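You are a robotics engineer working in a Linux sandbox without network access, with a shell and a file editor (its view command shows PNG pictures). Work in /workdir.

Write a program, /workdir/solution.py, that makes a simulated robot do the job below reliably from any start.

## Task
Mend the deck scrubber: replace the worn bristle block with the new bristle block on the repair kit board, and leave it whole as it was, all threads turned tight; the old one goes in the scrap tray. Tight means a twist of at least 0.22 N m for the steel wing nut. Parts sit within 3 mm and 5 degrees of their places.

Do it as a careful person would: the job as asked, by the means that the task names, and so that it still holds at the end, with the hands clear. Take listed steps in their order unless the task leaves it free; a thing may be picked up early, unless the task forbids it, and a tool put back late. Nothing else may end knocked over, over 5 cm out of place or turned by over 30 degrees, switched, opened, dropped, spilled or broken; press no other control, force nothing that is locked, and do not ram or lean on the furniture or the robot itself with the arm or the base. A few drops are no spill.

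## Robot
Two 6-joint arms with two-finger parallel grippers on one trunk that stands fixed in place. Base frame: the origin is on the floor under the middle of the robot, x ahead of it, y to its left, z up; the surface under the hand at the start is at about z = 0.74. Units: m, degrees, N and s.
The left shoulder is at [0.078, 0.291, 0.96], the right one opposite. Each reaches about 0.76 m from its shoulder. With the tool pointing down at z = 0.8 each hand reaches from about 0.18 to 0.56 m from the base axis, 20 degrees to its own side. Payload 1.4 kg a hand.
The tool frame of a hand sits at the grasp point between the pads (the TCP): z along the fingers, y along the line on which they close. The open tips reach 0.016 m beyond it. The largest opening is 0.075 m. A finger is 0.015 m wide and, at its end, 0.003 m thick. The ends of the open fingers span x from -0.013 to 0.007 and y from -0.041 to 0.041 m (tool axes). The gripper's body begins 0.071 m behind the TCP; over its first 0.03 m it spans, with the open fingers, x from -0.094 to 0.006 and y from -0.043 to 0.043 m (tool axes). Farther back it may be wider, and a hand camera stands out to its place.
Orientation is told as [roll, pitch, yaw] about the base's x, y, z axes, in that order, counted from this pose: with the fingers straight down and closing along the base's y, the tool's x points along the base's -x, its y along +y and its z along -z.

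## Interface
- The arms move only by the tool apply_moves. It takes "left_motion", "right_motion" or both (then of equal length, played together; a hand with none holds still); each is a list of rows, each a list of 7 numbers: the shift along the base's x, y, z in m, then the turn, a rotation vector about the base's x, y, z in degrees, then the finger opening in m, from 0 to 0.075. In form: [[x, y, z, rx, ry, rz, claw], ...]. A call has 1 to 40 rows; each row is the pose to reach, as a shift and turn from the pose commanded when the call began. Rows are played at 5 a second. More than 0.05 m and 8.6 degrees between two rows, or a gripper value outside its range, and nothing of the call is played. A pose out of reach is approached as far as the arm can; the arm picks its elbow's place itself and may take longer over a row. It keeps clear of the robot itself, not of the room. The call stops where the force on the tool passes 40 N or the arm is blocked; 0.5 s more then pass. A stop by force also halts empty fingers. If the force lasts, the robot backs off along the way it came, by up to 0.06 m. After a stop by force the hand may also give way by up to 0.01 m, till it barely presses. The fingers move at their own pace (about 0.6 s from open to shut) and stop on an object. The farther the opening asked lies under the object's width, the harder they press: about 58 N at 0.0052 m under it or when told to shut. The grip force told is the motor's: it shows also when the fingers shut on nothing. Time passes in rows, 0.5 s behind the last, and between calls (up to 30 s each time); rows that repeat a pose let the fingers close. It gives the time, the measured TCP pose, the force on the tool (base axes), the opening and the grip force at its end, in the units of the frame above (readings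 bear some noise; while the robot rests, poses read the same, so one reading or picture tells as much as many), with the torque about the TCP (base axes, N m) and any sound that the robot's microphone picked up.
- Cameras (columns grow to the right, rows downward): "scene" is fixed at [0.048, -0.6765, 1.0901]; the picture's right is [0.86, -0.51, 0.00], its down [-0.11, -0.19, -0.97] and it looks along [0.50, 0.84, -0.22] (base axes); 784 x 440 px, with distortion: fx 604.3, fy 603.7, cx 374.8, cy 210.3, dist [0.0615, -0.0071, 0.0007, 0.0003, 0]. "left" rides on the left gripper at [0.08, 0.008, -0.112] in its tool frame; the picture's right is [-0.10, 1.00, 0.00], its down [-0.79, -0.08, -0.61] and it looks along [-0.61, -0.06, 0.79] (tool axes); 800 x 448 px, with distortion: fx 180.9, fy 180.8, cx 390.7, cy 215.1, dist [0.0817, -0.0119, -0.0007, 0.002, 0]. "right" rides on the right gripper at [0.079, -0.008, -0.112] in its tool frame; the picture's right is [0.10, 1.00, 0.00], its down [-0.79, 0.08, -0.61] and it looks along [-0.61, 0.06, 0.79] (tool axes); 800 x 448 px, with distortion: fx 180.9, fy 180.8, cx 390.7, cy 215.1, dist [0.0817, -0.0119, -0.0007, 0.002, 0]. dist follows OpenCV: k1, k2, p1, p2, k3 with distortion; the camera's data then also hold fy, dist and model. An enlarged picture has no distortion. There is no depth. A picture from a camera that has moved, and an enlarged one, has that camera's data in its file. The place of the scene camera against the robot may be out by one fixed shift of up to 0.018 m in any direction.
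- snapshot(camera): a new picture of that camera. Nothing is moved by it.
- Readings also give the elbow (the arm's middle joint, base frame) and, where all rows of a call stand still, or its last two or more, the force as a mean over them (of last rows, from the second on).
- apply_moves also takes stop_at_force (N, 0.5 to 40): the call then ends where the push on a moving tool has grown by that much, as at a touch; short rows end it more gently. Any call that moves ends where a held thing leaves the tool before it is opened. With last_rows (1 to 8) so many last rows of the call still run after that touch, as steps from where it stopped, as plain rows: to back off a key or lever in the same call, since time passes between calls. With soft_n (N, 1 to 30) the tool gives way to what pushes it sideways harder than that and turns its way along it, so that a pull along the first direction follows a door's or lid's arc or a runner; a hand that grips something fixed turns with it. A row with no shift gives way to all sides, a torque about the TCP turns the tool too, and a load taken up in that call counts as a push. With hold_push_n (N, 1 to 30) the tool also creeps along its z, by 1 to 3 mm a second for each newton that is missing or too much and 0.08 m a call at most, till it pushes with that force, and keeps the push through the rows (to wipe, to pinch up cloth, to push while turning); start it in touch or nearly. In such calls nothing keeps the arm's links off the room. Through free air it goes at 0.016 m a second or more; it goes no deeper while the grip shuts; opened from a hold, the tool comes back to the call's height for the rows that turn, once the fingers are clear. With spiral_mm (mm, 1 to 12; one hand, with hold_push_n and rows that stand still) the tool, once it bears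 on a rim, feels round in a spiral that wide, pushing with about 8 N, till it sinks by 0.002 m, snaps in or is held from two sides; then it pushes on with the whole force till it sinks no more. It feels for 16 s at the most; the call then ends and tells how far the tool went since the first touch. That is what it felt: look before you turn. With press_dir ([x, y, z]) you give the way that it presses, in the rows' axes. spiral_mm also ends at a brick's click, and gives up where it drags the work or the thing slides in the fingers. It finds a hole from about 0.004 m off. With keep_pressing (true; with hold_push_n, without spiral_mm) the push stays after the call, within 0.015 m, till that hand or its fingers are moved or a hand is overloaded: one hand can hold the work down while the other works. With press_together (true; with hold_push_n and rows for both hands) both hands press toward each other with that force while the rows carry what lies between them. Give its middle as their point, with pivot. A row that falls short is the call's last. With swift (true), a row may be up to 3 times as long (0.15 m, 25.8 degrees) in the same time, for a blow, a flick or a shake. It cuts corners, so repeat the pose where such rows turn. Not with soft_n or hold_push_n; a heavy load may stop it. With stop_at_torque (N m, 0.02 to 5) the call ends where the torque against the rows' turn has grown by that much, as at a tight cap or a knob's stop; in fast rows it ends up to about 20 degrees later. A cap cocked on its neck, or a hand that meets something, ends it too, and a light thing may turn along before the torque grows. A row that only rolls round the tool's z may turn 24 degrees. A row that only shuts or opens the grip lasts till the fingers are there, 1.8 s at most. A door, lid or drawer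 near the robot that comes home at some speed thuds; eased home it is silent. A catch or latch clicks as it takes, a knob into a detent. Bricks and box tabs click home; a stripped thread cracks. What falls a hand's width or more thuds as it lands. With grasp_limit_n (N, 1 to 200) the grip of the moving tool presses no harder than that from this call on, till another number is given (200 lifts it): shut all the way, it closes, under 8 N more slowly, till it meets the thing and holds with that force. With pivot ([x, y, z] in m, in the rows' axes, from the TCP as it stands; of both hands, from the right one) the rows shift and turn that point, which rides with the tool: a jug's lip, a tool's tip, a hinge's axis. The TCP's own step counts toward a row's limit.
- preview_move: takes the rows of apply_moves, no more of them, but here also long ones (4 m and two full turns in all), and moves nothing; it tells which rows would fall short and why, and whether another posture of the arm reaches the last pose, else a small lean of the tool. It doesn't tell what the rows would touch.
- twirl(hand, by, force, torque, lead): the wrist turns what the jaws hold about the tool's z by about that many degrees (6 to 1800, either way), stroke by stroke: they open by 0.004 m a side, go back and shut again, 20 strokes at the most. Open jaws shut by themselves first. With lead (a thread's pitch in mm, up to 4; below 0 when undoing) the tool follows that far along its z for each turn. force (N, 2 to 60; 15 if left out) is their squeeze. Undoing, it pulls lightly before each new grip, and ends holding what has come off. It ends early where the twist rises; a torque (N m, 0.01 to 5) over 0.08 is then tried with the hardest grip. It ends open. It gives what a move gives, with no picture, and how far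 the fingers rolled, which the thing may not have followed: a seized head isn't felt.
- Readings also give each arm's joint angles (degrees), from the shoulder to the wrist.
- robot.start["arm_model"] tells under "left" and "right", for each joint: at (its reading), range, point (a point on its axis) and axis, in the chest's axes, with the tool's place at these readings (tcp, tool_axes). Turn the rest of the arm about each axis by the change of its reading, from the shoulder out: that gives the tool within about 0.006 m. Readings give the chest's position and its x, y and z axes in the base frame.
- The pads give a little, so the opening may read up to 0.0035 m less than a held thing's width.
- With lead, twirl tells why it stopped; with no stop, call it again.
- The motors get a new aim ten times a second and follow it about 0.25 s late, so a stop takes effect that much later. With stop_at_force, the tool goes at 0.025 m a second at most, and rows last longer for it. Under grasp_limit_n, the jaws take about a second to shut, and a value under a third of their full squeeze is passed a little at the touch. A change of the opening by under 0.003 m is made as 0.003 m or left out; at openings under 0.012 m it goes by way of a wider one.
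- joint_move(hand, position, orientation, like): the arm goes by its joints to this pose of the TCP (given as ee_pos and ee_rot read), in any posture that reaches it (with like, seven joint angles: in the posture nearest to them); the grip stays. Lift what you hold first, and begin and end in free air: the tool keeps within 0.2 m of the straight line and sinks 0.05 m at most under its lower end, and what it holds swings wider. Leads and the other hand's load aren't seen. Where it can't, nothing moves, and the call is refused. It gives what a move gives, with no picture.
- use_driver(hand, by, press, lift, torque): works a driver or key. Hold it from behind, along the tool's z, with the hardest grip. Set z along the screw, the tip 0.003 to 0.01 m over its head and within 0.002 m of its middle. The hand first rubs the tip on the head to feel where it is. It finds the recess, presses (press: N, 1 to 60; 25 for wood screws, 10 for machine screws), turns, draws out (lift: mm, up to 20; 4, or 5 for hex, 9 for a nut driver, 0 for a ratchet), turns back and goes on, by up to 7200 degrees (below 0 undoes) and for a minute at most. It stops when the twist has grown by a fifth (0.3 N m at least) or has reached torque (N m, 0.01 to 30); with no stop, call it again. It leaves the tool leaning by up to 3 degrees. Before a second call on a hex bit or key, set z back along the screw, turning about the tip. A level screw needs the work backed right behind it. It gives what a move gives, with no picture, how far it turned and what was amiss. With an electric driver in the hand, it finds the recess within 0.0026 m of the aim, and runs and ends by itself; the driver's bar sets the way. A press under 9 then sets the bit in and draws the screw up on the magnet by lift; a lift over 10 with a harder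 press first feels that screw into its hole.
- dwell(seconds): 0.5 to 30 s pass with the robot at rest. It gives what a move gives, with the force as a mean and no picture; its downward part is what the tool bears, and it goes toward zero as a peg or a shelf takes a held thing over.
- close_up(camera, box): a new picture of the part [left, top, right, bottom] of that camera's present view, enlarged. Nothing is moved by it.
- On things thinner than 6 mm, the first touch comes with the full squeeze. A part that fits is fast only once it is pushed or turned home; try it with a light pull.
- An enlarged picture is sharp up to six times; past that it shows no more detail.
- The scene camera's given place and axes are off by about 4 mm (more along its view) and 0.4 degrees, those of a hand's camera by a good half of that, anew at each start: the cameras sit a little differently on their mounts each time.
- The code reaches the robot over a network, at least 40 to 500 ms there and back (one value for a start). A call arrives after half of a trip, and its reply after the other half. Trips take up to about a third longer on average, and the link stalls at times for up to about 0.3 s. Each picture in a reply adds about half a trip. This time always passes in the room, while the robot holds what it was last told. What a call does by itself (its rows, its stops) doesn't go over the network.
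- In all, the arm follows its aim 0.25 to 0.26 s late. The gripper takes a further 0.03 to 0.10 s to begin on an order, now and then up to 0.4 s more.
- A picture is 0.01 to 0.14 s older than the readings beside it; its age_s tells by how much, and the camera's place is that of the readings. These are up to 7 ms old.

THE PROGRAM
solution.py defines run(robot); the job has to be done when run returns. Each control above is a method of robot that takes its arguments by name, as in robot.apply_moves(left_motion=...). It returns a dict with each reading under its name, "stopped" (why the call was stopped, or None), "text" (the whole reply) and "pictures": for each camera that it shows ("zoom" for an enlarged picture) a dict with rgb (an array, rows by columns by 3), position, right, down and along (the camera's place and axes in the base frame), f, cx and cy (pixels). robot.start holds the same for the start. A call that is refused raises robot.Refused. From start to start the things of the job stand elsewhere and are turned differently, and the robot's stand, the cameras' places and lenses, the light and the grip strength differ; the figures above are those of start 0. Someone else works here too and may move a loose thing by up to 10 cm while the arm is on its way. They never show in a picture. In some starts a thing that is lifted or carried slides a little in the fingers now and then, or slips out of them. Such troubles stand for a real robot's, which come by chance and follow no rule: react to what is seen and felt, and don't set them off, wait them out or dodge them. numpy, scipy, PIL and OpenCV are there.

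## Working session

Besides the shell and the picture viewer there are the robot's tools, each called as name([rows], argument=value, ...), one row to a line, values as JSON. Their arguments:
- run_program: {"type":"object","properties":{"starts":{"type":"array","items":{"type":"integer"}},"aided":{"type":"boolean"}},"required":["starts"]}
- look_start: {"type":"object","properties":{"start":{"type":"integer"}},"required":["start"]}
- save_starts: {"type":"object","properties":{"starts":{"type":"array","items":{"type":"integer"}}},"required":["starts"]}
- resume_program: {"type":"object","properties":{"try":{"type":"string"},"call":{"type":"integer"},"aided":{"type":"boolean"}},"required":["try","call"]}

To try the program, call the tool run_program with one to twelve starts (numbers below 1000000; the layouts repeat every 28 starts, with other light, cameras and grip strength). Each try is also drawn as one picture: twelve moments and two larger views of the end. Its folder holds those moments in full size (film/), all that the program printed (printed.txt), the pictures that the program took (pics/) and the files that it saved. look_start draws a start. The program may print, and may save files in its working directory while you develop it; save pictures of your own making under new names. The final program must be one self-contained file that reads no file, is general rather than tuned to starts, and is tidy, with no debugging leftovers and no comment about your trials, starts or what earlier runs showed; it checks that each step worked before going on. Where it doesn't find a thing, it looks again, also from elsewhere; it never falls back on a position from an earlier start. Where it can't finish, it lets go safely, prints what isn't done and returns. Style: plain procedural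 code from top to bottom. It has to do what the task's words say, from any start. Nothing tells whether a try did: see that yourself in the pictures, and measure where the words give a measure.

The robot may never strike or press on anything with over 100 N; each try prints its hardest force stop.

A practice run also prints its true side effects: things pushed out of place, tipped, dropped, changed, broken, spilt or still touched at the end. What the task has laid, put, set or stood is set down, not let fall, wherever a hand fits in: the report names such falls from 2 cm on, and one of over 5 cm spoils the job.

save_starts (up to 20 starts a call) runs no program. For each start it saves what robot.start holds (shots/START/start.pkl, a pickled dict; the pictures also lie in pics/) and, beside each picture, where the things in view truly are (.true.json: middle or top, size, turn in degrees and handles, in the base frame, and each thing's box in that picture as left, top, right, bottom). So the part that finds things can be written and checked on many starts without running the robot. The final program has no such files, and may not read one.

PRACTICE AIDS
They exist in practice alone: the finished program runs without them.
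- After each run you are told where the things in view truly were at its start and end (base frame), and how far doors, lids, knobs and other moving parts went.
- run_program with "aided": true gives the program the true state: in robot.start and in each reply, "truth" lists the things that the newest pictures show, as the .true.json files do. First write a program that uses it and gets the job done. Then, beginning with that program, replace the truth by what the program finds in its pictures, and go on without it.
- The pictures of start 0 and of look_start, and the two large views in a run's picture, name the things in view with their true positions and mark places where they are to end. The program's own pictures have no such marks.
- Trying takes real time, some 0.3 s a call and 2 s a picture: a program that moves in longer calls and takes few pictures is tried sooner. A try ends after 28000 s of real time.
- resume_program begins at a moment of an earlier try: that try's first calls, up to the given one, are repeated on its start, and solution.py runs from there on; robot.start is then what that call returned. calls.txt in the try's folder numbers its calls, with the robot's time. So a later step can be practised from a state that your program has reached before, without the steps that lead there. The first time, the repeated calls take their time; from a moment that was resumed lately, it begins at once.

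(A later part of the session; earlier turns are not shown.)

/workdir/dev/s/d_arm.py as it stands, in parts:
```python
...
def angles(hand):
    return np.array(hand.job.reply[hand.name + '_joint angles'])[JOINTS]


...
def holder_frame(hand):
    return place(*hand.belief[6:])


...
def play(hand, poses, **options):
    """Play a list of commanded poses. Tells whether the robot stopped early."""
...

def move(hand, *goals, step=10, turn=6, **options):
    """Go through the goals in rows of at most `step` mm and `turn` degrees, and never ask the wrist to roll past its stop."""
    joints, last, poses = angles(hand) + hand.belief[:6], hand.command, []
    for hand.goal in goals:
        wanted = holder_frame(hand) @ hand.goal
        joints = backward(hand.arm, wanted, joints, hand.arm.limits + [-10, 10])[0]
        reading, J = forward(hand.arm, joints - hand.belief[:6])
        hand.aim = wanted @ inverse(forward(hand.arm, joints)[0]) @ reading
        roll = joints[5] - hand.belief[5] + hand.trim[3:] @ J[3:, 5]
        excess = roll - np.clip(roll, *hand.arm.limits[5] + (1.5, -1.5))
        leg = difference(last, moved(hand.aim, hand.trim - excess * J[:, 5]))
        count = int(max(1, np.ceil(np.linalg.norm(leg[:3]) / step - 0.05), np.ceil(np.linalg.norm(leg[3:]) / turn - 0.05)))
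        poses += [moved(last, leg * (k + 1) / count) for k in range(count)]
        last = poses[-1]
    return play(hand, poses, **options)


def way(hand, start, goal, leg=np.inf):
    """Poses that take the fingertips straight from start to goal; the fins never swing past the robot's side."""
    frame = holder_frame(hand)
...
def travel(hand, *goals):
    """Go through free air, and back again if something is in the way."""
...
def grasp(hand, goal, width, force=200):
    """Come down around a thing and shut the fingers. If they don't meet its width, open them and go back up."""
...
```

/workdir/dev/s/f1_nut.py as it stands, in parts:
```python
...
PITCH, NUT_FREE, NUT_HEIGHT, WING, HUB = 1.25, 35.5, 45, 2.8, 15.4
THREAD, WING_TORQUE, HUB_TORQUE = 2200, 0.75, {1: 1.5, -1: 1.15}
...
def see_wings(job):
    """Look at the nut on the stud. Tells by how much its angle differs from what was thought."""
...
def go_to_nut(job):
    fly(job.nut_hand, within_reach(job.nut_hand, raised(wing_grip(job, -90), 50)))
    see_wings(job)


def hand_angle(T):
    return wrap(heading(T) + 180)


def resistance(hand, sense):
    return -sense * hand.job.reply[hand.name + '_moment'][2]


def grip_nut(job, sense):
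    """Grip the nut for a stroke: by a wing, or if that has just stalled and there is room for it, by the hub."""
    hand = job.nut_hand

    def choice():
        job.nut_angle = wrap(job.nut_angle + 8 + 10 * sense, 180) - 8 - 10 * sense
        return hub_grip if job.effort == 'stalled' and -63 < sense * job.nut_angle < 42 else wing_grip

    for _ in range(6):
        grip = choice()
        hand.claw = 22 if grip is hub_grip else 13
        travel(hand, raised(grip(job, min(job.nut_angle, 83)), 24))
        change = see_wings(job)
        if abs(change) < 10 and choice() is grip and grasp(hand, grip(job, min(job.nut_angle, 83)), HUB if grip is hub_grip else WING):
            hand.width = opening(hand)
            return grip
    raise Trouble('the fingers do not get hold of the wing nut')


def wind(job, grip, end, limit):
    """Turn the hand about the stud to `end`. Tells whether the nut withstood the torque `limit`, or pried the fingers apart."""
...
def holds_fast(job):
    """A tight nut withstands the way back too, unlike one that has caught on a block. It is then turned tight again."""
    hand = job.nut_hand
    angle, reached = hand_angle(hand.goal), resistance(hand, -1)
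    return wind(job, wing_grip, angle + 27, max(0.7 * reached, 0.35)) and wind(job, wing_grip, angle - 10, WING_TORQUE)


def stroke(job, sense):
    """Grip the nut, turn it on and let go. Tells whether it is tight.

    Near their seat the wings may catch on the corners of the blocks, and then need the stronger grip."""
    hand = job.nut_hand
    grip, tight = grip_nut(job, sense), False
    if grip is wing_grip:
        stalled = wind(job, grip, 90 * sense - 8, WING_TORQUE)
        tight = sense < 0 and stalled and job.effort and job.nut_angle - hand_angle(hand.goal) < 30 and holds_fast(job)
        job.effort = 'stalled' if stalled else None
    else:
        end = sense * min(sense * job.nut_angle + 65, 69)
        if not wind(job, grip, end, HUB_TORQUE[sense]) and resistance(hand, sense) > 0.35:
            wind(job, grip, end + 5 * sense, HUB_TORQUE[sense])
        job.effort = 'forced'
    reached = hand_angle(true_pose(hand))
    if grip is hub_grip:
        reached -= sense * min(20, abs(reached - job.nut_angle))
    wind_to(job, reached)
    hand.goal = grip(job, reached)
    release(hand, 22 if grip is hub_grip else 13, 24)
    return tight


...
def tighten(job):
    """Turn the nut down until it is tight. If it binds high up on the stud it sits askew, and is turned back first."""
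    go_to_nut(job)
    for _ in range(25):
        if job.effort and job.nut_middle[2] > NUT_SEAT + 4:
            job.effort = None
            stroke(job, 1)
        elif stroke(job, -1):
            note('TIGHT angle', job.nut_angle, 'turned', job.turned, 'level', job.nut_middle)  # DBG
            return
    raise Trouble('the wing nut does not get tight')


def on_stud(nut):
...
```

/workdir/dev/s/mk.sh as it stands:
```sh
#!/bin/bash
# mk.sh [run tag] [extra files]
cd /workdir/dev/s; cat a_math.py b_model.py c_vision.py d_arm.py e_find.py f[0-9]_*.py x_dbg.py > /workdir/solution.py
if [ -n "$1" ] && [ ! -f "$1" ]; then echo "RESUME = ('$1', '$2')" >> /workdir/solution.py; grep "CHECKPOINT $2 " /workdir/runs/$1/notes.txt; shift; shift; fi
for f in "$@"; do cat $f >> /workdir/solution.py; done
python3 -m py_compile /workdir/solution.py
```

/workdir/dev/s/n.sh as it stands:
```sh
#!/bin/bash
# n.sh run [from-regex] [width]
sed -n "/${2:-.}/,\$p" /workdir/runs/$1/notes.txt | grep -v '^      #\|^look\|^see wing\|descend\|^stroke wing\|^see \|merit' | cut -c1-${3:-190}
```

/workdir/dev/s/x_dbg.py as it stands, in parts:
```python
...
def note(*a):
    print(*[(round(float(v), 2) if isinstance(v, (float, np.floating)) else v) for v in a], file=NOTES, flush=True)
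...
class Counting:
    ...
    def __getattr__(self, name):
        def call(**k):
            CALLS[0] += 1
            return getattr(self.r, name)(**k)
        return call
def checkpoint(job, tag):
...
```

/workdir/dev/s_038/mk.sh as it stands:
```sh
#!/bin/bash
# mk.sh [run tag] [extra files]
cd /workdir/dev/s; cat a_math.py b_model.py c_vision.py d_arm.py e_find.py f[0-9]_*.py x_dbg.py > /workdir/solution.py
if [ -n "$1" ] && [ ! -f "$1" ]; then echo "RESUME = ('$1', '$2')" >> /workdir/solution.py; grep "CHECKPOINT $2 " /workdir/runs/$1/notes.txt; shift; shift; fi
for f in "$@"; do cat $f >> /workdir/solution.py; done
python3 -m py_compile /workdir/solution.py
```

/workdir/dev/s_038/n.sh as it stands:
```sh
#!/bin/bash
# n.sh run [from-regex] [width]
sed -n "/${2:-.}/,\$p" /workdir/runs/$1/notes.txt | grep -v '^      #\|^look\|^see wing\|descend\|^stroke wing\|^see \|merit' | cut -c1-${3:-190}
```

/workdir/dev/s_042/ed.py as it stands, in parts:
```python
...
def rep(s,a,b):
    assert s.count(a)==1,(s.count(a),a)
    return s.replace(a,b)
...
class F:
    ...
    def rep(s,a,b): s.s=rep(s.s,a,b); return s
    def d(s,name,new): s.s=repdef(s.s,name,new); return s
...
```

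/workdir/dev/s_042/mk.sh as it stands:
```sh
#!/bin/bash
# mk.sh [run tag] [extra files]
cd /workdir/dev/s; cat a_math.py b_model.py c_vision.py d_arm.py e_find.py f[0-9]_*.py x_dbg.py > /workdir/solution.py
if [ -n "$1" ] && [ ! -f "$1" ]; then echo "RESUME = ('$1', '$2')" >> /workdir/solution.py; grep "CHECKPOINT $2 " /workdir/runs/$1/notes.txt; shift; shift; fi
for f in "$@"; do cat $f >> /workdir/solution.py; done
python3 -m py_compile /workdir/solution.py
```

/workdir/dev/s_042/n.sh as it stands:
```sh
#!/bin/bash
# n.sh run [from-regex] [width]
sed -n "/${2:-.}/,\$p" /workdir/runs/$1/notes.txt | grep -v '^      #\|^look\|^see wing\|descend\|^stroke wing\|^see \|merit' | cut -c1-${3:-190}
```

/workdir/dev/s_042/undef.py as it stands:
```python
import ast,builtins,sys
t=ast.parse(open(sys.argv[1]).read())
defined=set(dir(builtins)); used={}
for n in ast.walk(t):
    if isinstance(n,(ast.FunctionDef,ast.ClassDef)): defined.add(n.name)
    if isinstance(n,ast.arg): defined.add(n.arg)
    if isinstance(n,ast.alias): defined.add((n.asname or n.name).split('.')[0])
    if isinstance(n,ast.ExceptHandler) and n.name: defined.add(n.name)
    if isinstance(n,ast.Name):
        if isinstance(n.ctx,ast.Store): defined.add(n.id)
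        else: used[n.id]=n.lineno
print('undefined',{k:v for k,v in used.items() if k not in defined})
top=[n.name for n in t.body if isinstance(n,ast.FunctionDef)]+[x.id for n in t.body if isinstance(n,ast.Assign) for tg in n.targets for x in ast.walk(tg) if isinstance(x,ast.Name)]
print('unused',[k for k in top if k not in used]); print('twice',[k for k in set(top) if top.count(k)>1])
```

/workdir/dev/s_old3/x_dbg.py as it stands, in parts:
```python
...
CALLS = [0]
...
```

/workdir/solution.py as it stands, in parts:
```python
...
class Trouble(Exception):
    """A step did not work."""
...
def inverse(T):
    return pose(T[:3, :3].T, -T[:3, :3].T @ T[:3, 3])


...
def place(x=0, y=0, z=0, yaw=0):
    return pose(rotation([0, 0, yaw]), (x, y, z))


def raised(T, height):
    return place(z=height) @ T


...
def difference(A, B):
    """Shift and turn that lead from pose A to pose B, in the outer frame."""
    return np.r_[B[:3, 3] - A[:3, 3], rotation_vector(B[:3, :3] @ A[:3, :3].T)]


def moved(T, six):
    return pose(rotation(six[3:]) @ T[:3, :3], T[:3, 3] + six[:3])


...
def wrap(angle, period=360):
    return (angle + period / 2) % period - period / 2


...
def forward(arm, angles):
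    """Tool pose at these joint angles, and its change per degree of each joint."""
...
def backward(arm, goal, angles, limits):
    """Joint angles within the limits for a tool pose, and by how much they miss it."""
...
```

```bash
cd /workdir/dev/s; cat > /tmp/e.py <<'EOF'
exec(open('/workdir/dev/s/ed.py').read())
with F('d_arm.py') as f:
    f.d('move', '''
def move(hand, *goals, step=10, turn=6, **options):
    """Go through the goals in rows of at most `step` mm and `turn` degrees. The wrist is never asked to roll past its stops."""
    joints, last, poses, stops = angles(hand) + hand.belief[:6], hand.command, [], hand.arm.limits[5] + (1.5, -1.5)
    for hand.goal in goals:
        wanted = holder_frame(hand) @ hand.goal
        joints = backward(hand.arm, wanted, joints, hand.arm.limits + [-10, 10])[0]
        readings = joints - hand.belief[:6]
        readings[5] = np.clip(readings[5], *stops)
        T, J = forward(hand.arm, readings)
        hand.aim = wanted @ inverse(forward(hand.arm, joints)[0]) @ T
        roll = readings[5] + hand.trim[3:] @ J[3:, 5]
        hand.trim -= (roll - np.clip(roll, *stops)) * J[:, 5]
        leg = difference(last, moved(hand.aim, hand.trim))
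        count = int(max(1, np.ceil(np.linalg.norm(leg[:3]) / step - 0.05), np.ceil(np.linalg.norm(leg[3:]) / turn - 0.05)))
        poses += [moved(last, leg * (k + 1) / count) for k in range(count)]
        last = poses[-1]
    return play(hand, poses, **options)
''')
with F('f1_nut.py') as f:
    f.rep('''    for _ in range(6):
        grip = choice()
        hand.claw = 22 if grip is hub_grip else 13
        travel(hand, raised(grip(job, min(job.nut_angle, 83)), 24))
        change = see_wings(job)
        if abs(change) < 10 and choice() is grip and grasp(hand, grip(job, min(job.nut_angle, 83)), HUB if grip is hub_grip else WING):
''','''    def goal():
        return grip(job, job.nut_angle) @ place(yaw=max(0, job.nut_angle - 83))

    for _ in range(6):
        grip = choice()
        hand.claw = 22 if grip is hub_grip else 13
        travel(hand, raised(goal(), 24))
        if abs(see_wings(job)) < 10 and choice() is grip and grasp(hand, goal(), HUB if grip is hub_grip else WING):
''')
    f.rep('''        stalled = wind(job, grip, 90 * sense - 8, WING_TORQUE)
        tight = sense < 0 and stalled and job.effort and job.nut_angle - hand_angle(hand.goal) < 30 and holds_fast(job)
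''','''        stalled = wind(job, grip, 90 * sense - 8, WING_TORQUE) or resistance(hand, sense) > 0.5
        if sense < 0 and stalled and job.effort and job.nut_angle - hand_angle(hand.goal) < 30:
            tight = abs(job.nut_angle) > 65 or holds_fast(job)
''')
EOF
python3 /tmp/e.py; ./mk.sh 043_start72 trouble975; python3 undef.py /workdir/solution.py
```

```text
CHECKPOINT trouble975 call 975 t 1451.4
undefined {}
unused ['scene_shot', 'tru']
twice ['RESUME']
```

resume_program(try="043_start72", call=975)

```text
start 72: the program ran to its end; ended at 1482 s after 17 calls; force stops 0; side effects: none; picture: runs/044_start72/film.png
truly, at the start (base frame, m): bristle block middle [0.51, 0.134, 0.787], turned -90.0 degrees; bristle block middle [0.51, 0.078, 0.787], turned -90.0 degrees; bristle block middle [0.566, -0.185, 0.775], turned 51.0 degrees; bristle block middle [0.51, -0.034, 0.787], turned -90.0 degrees; clamp bar middle [0.476, 0.05, 0.772], turned -90.0 degrees; steel wing nut middle [0.476, 0.05, 0.788], turned -90.0 degrees; worn bristle block middle [0.51, 0.022, 0.778], turned -90.0 degrees; scrap top [0.505, 0.285, 0.753], turned -90.0 degrees; blue work t-shirt middle [0.457, -0.553, 0.784], its own corners (two of the hem, then the upper outer ends) [[0.466, -0.647, 0.743], [0.439, -0.543, 0.742], [0.586, -0.634, 0.752], [0.398, -0.622, 0.741]], the middle of its top edge [0.49, -0.443, 0.745], 12% lying open; scrap tray middle [0.505, 0.285, 0.763], turned -90.0 degrees; scrubber holder middle [0.497, 0.05, 0.769], turned -90.0 degrees; repair kit board middle [0.49, 0.05, 0.747], turned -90.0 degrees
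truly, at the end (base frame, m): bristle block middle [0.511, 0.134, 0.787], turned -91.0 degrees; bristle block middle [0.51, 0.079, 0.787], turned -91.0 degrees; bristle block middle [0.51, 0.022, 0.787], turned -90.0 degrees; bristle block middle [0.509, -0.034, 0.787], turned -90.0 degrees; clamp bar middle [0.476, 0.05, 0.772], turned -91.0 degrees; steel wing nut middle [0.476, 0.051, 0.788], turned 88.0 degrees; worn bristle block middle [0.504, 0.284, 0.77], turned -87.0 degrees; scrap top [0.506, 0.285, 0.753], turned -90.0 degrees; scrap tray middle [0.506, 0.285, 0.763], turned -90.0 degrees; blue work t-shirt middle [0.457, -0.553, 0.784], its own corners (two of the hem, then the upper outer ends) [[0.466, -0.647, 0.743], [0.439, -0.543, 0.742], [0.586, -0.634, 0.752], [0.398, -0.622, 0.741]], the middle of its top edge [0.49, -0.443, 0.745], 12% lying open; scrubber holder middle [0.498, 0.05, 0.769], turned -91.0 degrees; repair kit board middle [0.49, 0.05, 0.747], turned -90.0 degrees
```

```bash
cd /workdir/dev/s; ./n.sh 044_start72; ./mk.sh 042_start72 nut_on
```

```text
restored 1451.4 1451.4
===== put_nut_back 1451.4
stroke STALL wing_grip from 88.71 turned -21.29 level [-0.02  0.11 28.45] t 1475.0 80:83/0.57/3.3 78:81/0.63/3.6 75:79/0.60/4.0 73:76/0.62/4.3 70:74/0.60/5.0
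TIGHT angle 74.02 turned -35.98 level [-0.02  0.11 28.45]
CHECKPOINT put_nut_back call 990 t 1477.9
CHECKPOINT nut_on call 570 t 832.4
```

resume_program(try="042_start72", call=570)

```text
start 72: the program ran to its end; ended at 1175 s after 154 calls; force stops 0; side effects: none; picture: runs/045_start72/film.png
truly, at the start (base frame, m): bristle block middle [0.51, 0.134, 0.787], turned -90.0 degrees; bristle block middle [0.51, 0.078, 0.787], turned -90.0 degrees; bristle block middle [0.566, -0.185, 0.775], turned 51.0 degrees; bristle block middle [0.51, -0.034, 0.787], turned -90.0 degrees; clamp bar middle [0.476, 0.05, 0.772], turned -90.0 degrees; steel wing nut middle [0.476, 0.05, 0.788], turned -90.0 degrees; worn bristle block middle [0.51, 0.022, 0.778], turned -90.0 degrees; scrap top [0.505, 0.285, 0.753], turned -90.0 degrees; blue work t-shirt middle [0.457, -0.553, 0.784], its own corners (two of the hem, then the upper outer ends) [[0.466, -0.647, 0.743], [0.439, -0.543, 0.742], [0.586, -0.634, 0.752], [0.398, -0.622, 0.741]], the middle of its top edge [0.49, -0.443, 0.745], 12% lying open; scrap tray middle [0.505, 0.285, 0.763], turned -90.0 degrees; scrubber holder middle [0.497, 0.05, 0.769], turned -90.0 degrees; repair kit board middle [0.49, 0.05, 0.747], turned -90.0 degrees
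truly, at the end (base frame, m): bristle block middle [0.51, 0.133, 0.787], turned -90.0 degrees; bristle block middle [0.51, 0.078, 0.787], turned -90.0 degrees; bristle block middle [0.509, 0.021, 0.787], turned -89.0 degrees; bristle block middle [0.509, -0.035, 0.787], turned -90.0 degrees; clamp bar middle [0.475, 0.049, 0.772], turned -90.0 degrees; steel wing nut middle [0.476, 0.049, 0.788], turned 63.0 degrees; worn bristle block middle [0.503, 0.284, 0.77], turned -87.0 degrees; scrap top [0.505, 0.285, 0.753], turned -90.0 degrees; scrap tray middle [0.505, 0.285, 0.763], turned -90.0 degrees; blue work t-shirt middle [0.457, -0.553, 0.784], its own corners (two of the hem, then the upper outer ends) [[0.466, -0.647, 0.743], [0.439, -0.543, 0.742], [0.586, -0.634, 0.752], [0.398, -0.622, 0.741]], the middle of its top edge [0.49, -0.443, 0.745], 12% lying open; scrubber holder middle [0.497, 0.049, 0.769], turned -90.0 degrees; repair kit board middle [0.49, 0.05, 0.747], turned -90.0 degrees
```

```bash
cd /workdir/runs; sed -n '/===== put_nut/,$p' 045_start72/notes.txt | grep "^stroke\|MISSED\|TIGHT\|TROUB" | head -32 | cut -c1-190
```

```text
stroke wing_grip from 88.6 turned 2138.6 level [-0.91 -0.01 35.17] t 856.0 -98:-97/0.06/2.6
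stroke wing_grip from 82.69 turned 1952.69 level [-0.8  -0.26 34.7 ] t 878.4 -98:-97/0.11/2.6
stroke wing_grip from 83.08 turned 1773.08 level [-0.45 -0.34 34.27] t 902.2 -98:-97/0.10/3.0
stroke wing_grip from 82.99 turned 1592.99 level [ 0.29 -0.22 33.78] t 925.9 -98:-98/0.05/2.6
MISSED t 938.4 tip [ -2.73 -15.2   50.49] yaw 80.46 lag [ 0.67 -0.15 -3.71] F [-0.7  0.1  1. ] w 12.5 0.1  
stroke wing_grip from 81.19 turned 1411.19 level [ 0.8   0.23 33.3 ] t 955.4 -98:-97/0.09/2.6
stroke wing_grip from 82.39 turned 1232.39 level [ 0.84  0.08 32.73] t 977.2 -98:-97/0.08/2.6
stroke wing_grip from 81.21 turned 1051.21 level [ 0.77 -0.09 32.3 ] t 999.5 -98:-97/0.10/3.0
stroke wing_grip from 81.53 turned 871.53 level [ 0.66 -0.45 31.9 ] t 1023.1 -98:-97/0.12/3.0
stroke wing_grip from 79.94 turned 689.94 level [ 0.57 -0.03 31.29] t 1046.3 -98:-98/0.09/2.6
stroke wing_grip from 80.96 turned 510.96 level [ 0.77  0.43 30.42] t 1068.3 -98:-97/0.08/2.6
stroke wing_grip from 81.55 turned 331.55 level [ 0.76  0.02 29.92] t 1090.6 -98:-97/0.05/2.6
stroke wing_grip from 82.31 turned 152.31 level [ 0.6  -0.45 29.49] t 1119.8 -40:-40/0.16/3.0 -43:-41/0.34/3.0 -45:-43/0.50/3.3 -48:-45/0.59/3.3 -50:-48/0.41/3.3 -53:-51/0.36/3.3 -55:-54/0.1
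stroke STALL wing_grip from 84.43 turned -25.57 level [ 0.76  0.23 28.56] t 1147.5 80:81/0.31/2.6 78:80/0.30/2.6 75:77/0.37/3.0 73:75/0.40/3.0 70:73/0.42/3.0 68:70/0.47/3.0 65:68/0.52/3.0 63
stroke STALL wing_grip from 65.36 turned -44.64 level [-0.01 -0.06 28.69] t 1167.5 64:64/0.18/2.6 61:63/0.43/3.0 59:61/0.50/3.0 56:59/0.56/3.3 54:57/0.66/3.6 51:54/0.64/4.0
TIGHT angle 54.01 turned -55.99 level [-0.01 -0.06 28.65]
```

```bash
cd /workdir/runs; for d in 042_start72 042_start66 042_start59; do grep "^stroke" $d/notes.txt | head -2 | cut -c1-520; done; echo;  sed -n '/===== put_nut/,$p' 045_start72/notes.txt | grep "^stroke" | tail -3 | cut -c1-600;  sed -n '/===== put_nut/,$p' 042_start72/notes.txt | grep "^stroke" | tail -5 | cut -c1-700; ls -la --time-style=full-iso -d 043_start72/* 044_start72/notes.txt 045_start72/notes.txt | awk '{print $7,$9}' | head -20
```

```text
stroke STALL wing_grip from -89.72 turned 0.28 level [ 0.17  0.02 28.46] t 44.5 -45:-45/0.16/3.0 -43:-44/0.41/3.0 -40:-42/0.52/3.3 -38:-40/0.62/3.3 -35:-38/0.66/3.6 -33:-36/0.73/4.0 -30:-33/0.71/4.3
stroke hub_grip from -47.26 turned 42.74 level [-0.16 -0.73 28.45] t 68.1 -22:-22/0.21/15.8 -20:-21/0.43/15.8 -17:-20/0.72/15.8 -15:-18/1.01/15.8 -12:-14/0.39/15.8 18:18/0.06/15.8
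stroke STALL wing_grip from -89.58 turned 0.42 level [ 0.16 -0.13 28.45] t 37.0 -45:-45/0.25/2.9 -42:-44/0.44/2.9 -40:-42/0.53/3.1 -37:-40/0.58/3.4 -35:-37/0.58/3.6 -32:-35/0.62/4.2
stroke hub_grip from -48.13 turned 41.87 level [-0.83  0.26 28.58] t 58.1 -23:-23/0.29/15.6 -21:-23/0.36/15.6 -18:-21/0.66/15.9 -16:-19/0.91/15.9 -13:-17/1.11/16.1 -11:-12/0.33/15.9 17:17/0.08/15.6
stroke STALL wing_grip from -89.76 turned 0.24 level [ 0.16 -0.46 28.45] t 40.6 -45:-45/0.24/2.7 -42:-44/0.39/2.9 -40:-42/0.47/2.9 -37:-40/0.60/3.2 -35:-38/0.67/3.4 -32:-36/0.70/3.6 -30:-33/0.68/4.2
stroke hub_grip from -47.73 turned 42.27 level [ 0.04 -0.63 28.45] t 62.7 -25:-25/0.20/15.6 -23:-24/0.37/15.6 -20:-23/0.72/15.7 -18:-22/0.97/15.9 -15:-18/0.45/15.9 -13:-14/0.35/15.7 17:17/0.08/15.7

stroke wing_grip from 82.31 turned 152.31 level [ 0.6  -0.45 29.49] t 1119.8 -40:-40/0.16/3.0 -43:-41/0.34/3.0 -45:-43/0.50/3.3 -48:-45/0.59/3.3 -50:-48/0.41/3.3 -53:-51/0.36/3.3 -55:-54/0.12/3.0 -98:-97/0.25/3.0
stroke STALL wing_grip from 84.43 turned -25.57 level [ 0.76  0.23 28.56] t 1147.5 80:81/0.31/2.6 78:80/0.30/2.6 75:77/0.37/3.0 73:75/0.40/3.0 70:73/0.42/3.0 68:70/0.47/3.0 65:68/0.52/3.0 63:66/0.49/3.0 60:63/0.61/3.3 58:61/0.62/3.3 55:59/0.59/3.6 53:56/0.58/4.0 50:54/0.59/4.3
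stroke STALL wing_grip from 65.36 turned -44.64 level [-0.01 -0.06 28.69] t 1167.5 64:64/0.18/2.6 61:63/0.43/3.0 59:61/0.50/3.0 56:59/0.56/3.3 54:57/0.66/3.6 51:54/0.64/4.0
stroke STALL wing_grip from 81.6 turned -28.4 level [ 0.64  0.17 28.52] t 1184.4 56:56/0.04/2.6 53:55/0.19/2.6 51:53/0.36/3.0 48:51/0.39/3.0 46:49/0.44/3.0 43:46/0.44/3.0 41:44/0.56/3.0 38:42/0.51/3.0 36:39/0.53/3.0 33:37/0.53/3.3 31:35/0.61/3.3 28:32/0.64/3.3 26:29/0.58/4.0 23:27/0.62/4.0 21:25/0.67/4.3
stroke STALL hub_grip from 36.33 turned -73.67 level [-0.3   0.51 28.46] t 1211.6 12:12/-0.30/15.5 9:11/0.37/15.8 7:10/0.59/15.8 4:7/0.61/15.8 2:5/0.68/15.8 -1:3/0.69/15.8 -3:0/0.72/15.8 -6:-2/0.74/15.8 -8:-4/0.86/15.8 -11:-7/0.93/15.8 -13:-9/1.21/15.8
stroke STALL wing_grip from 15.61 turned -94.39 level [ 0.74  0.11 28.45] t 1229.9 15:15/0.13/3.0 12:14/0.37/3.0 10:12/0.52/3.3 7:10/0.63/3.6 5:8/0.68/3.6 2:5/0.72/4.0 -0:3/0.75/4.6
stroke STALL wing_grip from 15.61 turned -94.39 level [ 0.74  0.11 28.45] t 1239.8 2:4/-0.49/4.3 5:6/-0.46/4.0 7:8/-0.47/3.6 10:10/-0.40/3.3 12:12/-0.18/3.0 15:14/-0.00/3.0 17:15/0.24/3.0 20:16/0.41/3.0 22:18/0.46/3.3 25:20/0.62/3.6
stroke STALL wing_grip from 15.61 turned -94.39 level [ 0.74  0.11 28.45] t 1250.1 22:19/-0.37/3.3 20:17/-0.24/3.0 17:16/-0.09/3.0 14:14/0.15/3.0 11:13/0.46/3.0 9:11/0.47/3.3 6:9/0.65/3.6 4:7/0.70/3.6 1:5/0.74/4.0 -1:3/0.73/4.3
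00:00:00.000000000 043_start72/calls.txt
11:09:40.623599277 043_start72/cp_trouble1616.pkl
11:26:13.039889010 043_start72/cp_trouble2214.pkl
11:48:16.448697120 043_start72/cp_trouble2780.pkl
12:12:01.105504151 043_start72/cp_trouble3345.pkl
12:37:14.900364607 043_start72/cp_trouble3942.pkl
12:37:20.689155733 043_start72/cp_trouble3947.pkl
10:48:07.607497945 043_start72/cp_trouble975.pkl
12:40:47.149586666 043_start72/film
00:00:00.000000000 043_start72/film.png
12:37:25.225577013 043_start72/log.pkl
12:37:21.737576846 043_start72/notes.txt
12:36:26.336257621 043_start72/pics
12:37:21.737576846 043_start72/printed.txt
12:37:25.185577011 043_start72/raw.pkl
10:12:32.561799144 043_start72/solution.py
13:27:22.536957568 044_start72/notes.txt
14:02:56.337952725 045_start72/notes.txt
```

```bash
cd /workdir/dev/s; cat > /tmp/e.py <<'EOF'
exec(open('/workdir/dev/s/ed.py').read())
with F('f1_nut.py') as f:
    f.d('unscrew','''
def headway(job, complaint):
    """Allow one stroke after another for as long as they get the nut on."""
    turned = []
    while len(turned) < 6 or len(turned) < 30 and abs(turned[-1] - turned[-6]) > 20:
        yield
        turned.append(job.turned)
    raise Trouble(complaint)


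def unscrew(job):
    """Turn the nut until its thread has run out and its wings stand along the bar."""
    go_to_nut(job)
    for _ in headway(job, 'the wing nut does not come loose'):
        if job.turned > THREAD + 70 and abs(wrap(job.nut_angle - 85, 180)) < 12:
            break
        stroke(job, 1)
    job.turned -= 200
''')
    f.rep("    for _ in range(25):\n        if job.effort and","    for _ in headway(job, 'the wing nut does not get tight'):\n        if job.effort and")
    f.rep("            return\n    raise Trouble('the wing nut does not get tight')\n","            return\n")
with F('x_dbg.py') as f:
    f.rep("            CALLS[0] += 1\n","            CALLS[0] += 1\n            if CALLS[0] > 1350: note('TROUBLE call cap'); raise RuntimeError('call cap')\n")
EOF
python3 /tmp/e.py; echo "INJECT = (1, {'wing nut': (0.2,1,5), 'clamp bar': (0.25,0,5), 'bar end': (0.55,0,16), 'worn block': (0.3,0,10), 'new block': (0.4,0,9)})" > /tmp/inj.py; ./mk.sh /tmp/inj.py; python3 undef.py /workdir/solution.py; sed -n '/^def headway/,/^def on_stud/p' f1_nut.py
```

```text
undefined {}
unused ['scene_shot', 'tru']
twice ['INJECT']
def headway(job, complaint):
    """Allow one stroke after another for as long as they get the nut on."""
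    turned = []
    while len(turned) < 6 or len(turned) < 30 and abs(turned[-1] - turned[-6]) > 20:
        yield
        turned.append(job.turned)
    raise Trouble(complaint)


def unscrew(job):
    """Turn the nut until its thread has run out and its wings stand along the bar."""
    go_to_nut(job)
    for _ in headway(job, 'the wing nut does not come loose'):
        if job.turned > THREAD + 70 and abs(wrap(job.nut_angle - 85, 180)) < 12:
            break
        stroke(job, 1)
    job.turned -= 200


def tighten(job):
    """Turn the nut down until it is tight. If it binds high up on the stud it sits askew, and is turned back first."""
    go_to_nut(job)
    for _ in headway(job, 'the wing nut does not get tight'):
        if job.effort and job.nut_middle[2] > NUT_SEAT + 4:
            job.effort = None
            stroke(job, 1)
        elif stroke(job, -1):
            note('TIGHT angle', job.nut_angle, 'turned', job.turned, 'level', job.nut_middle)  # DBG
            return


def on_stud(nut):
```

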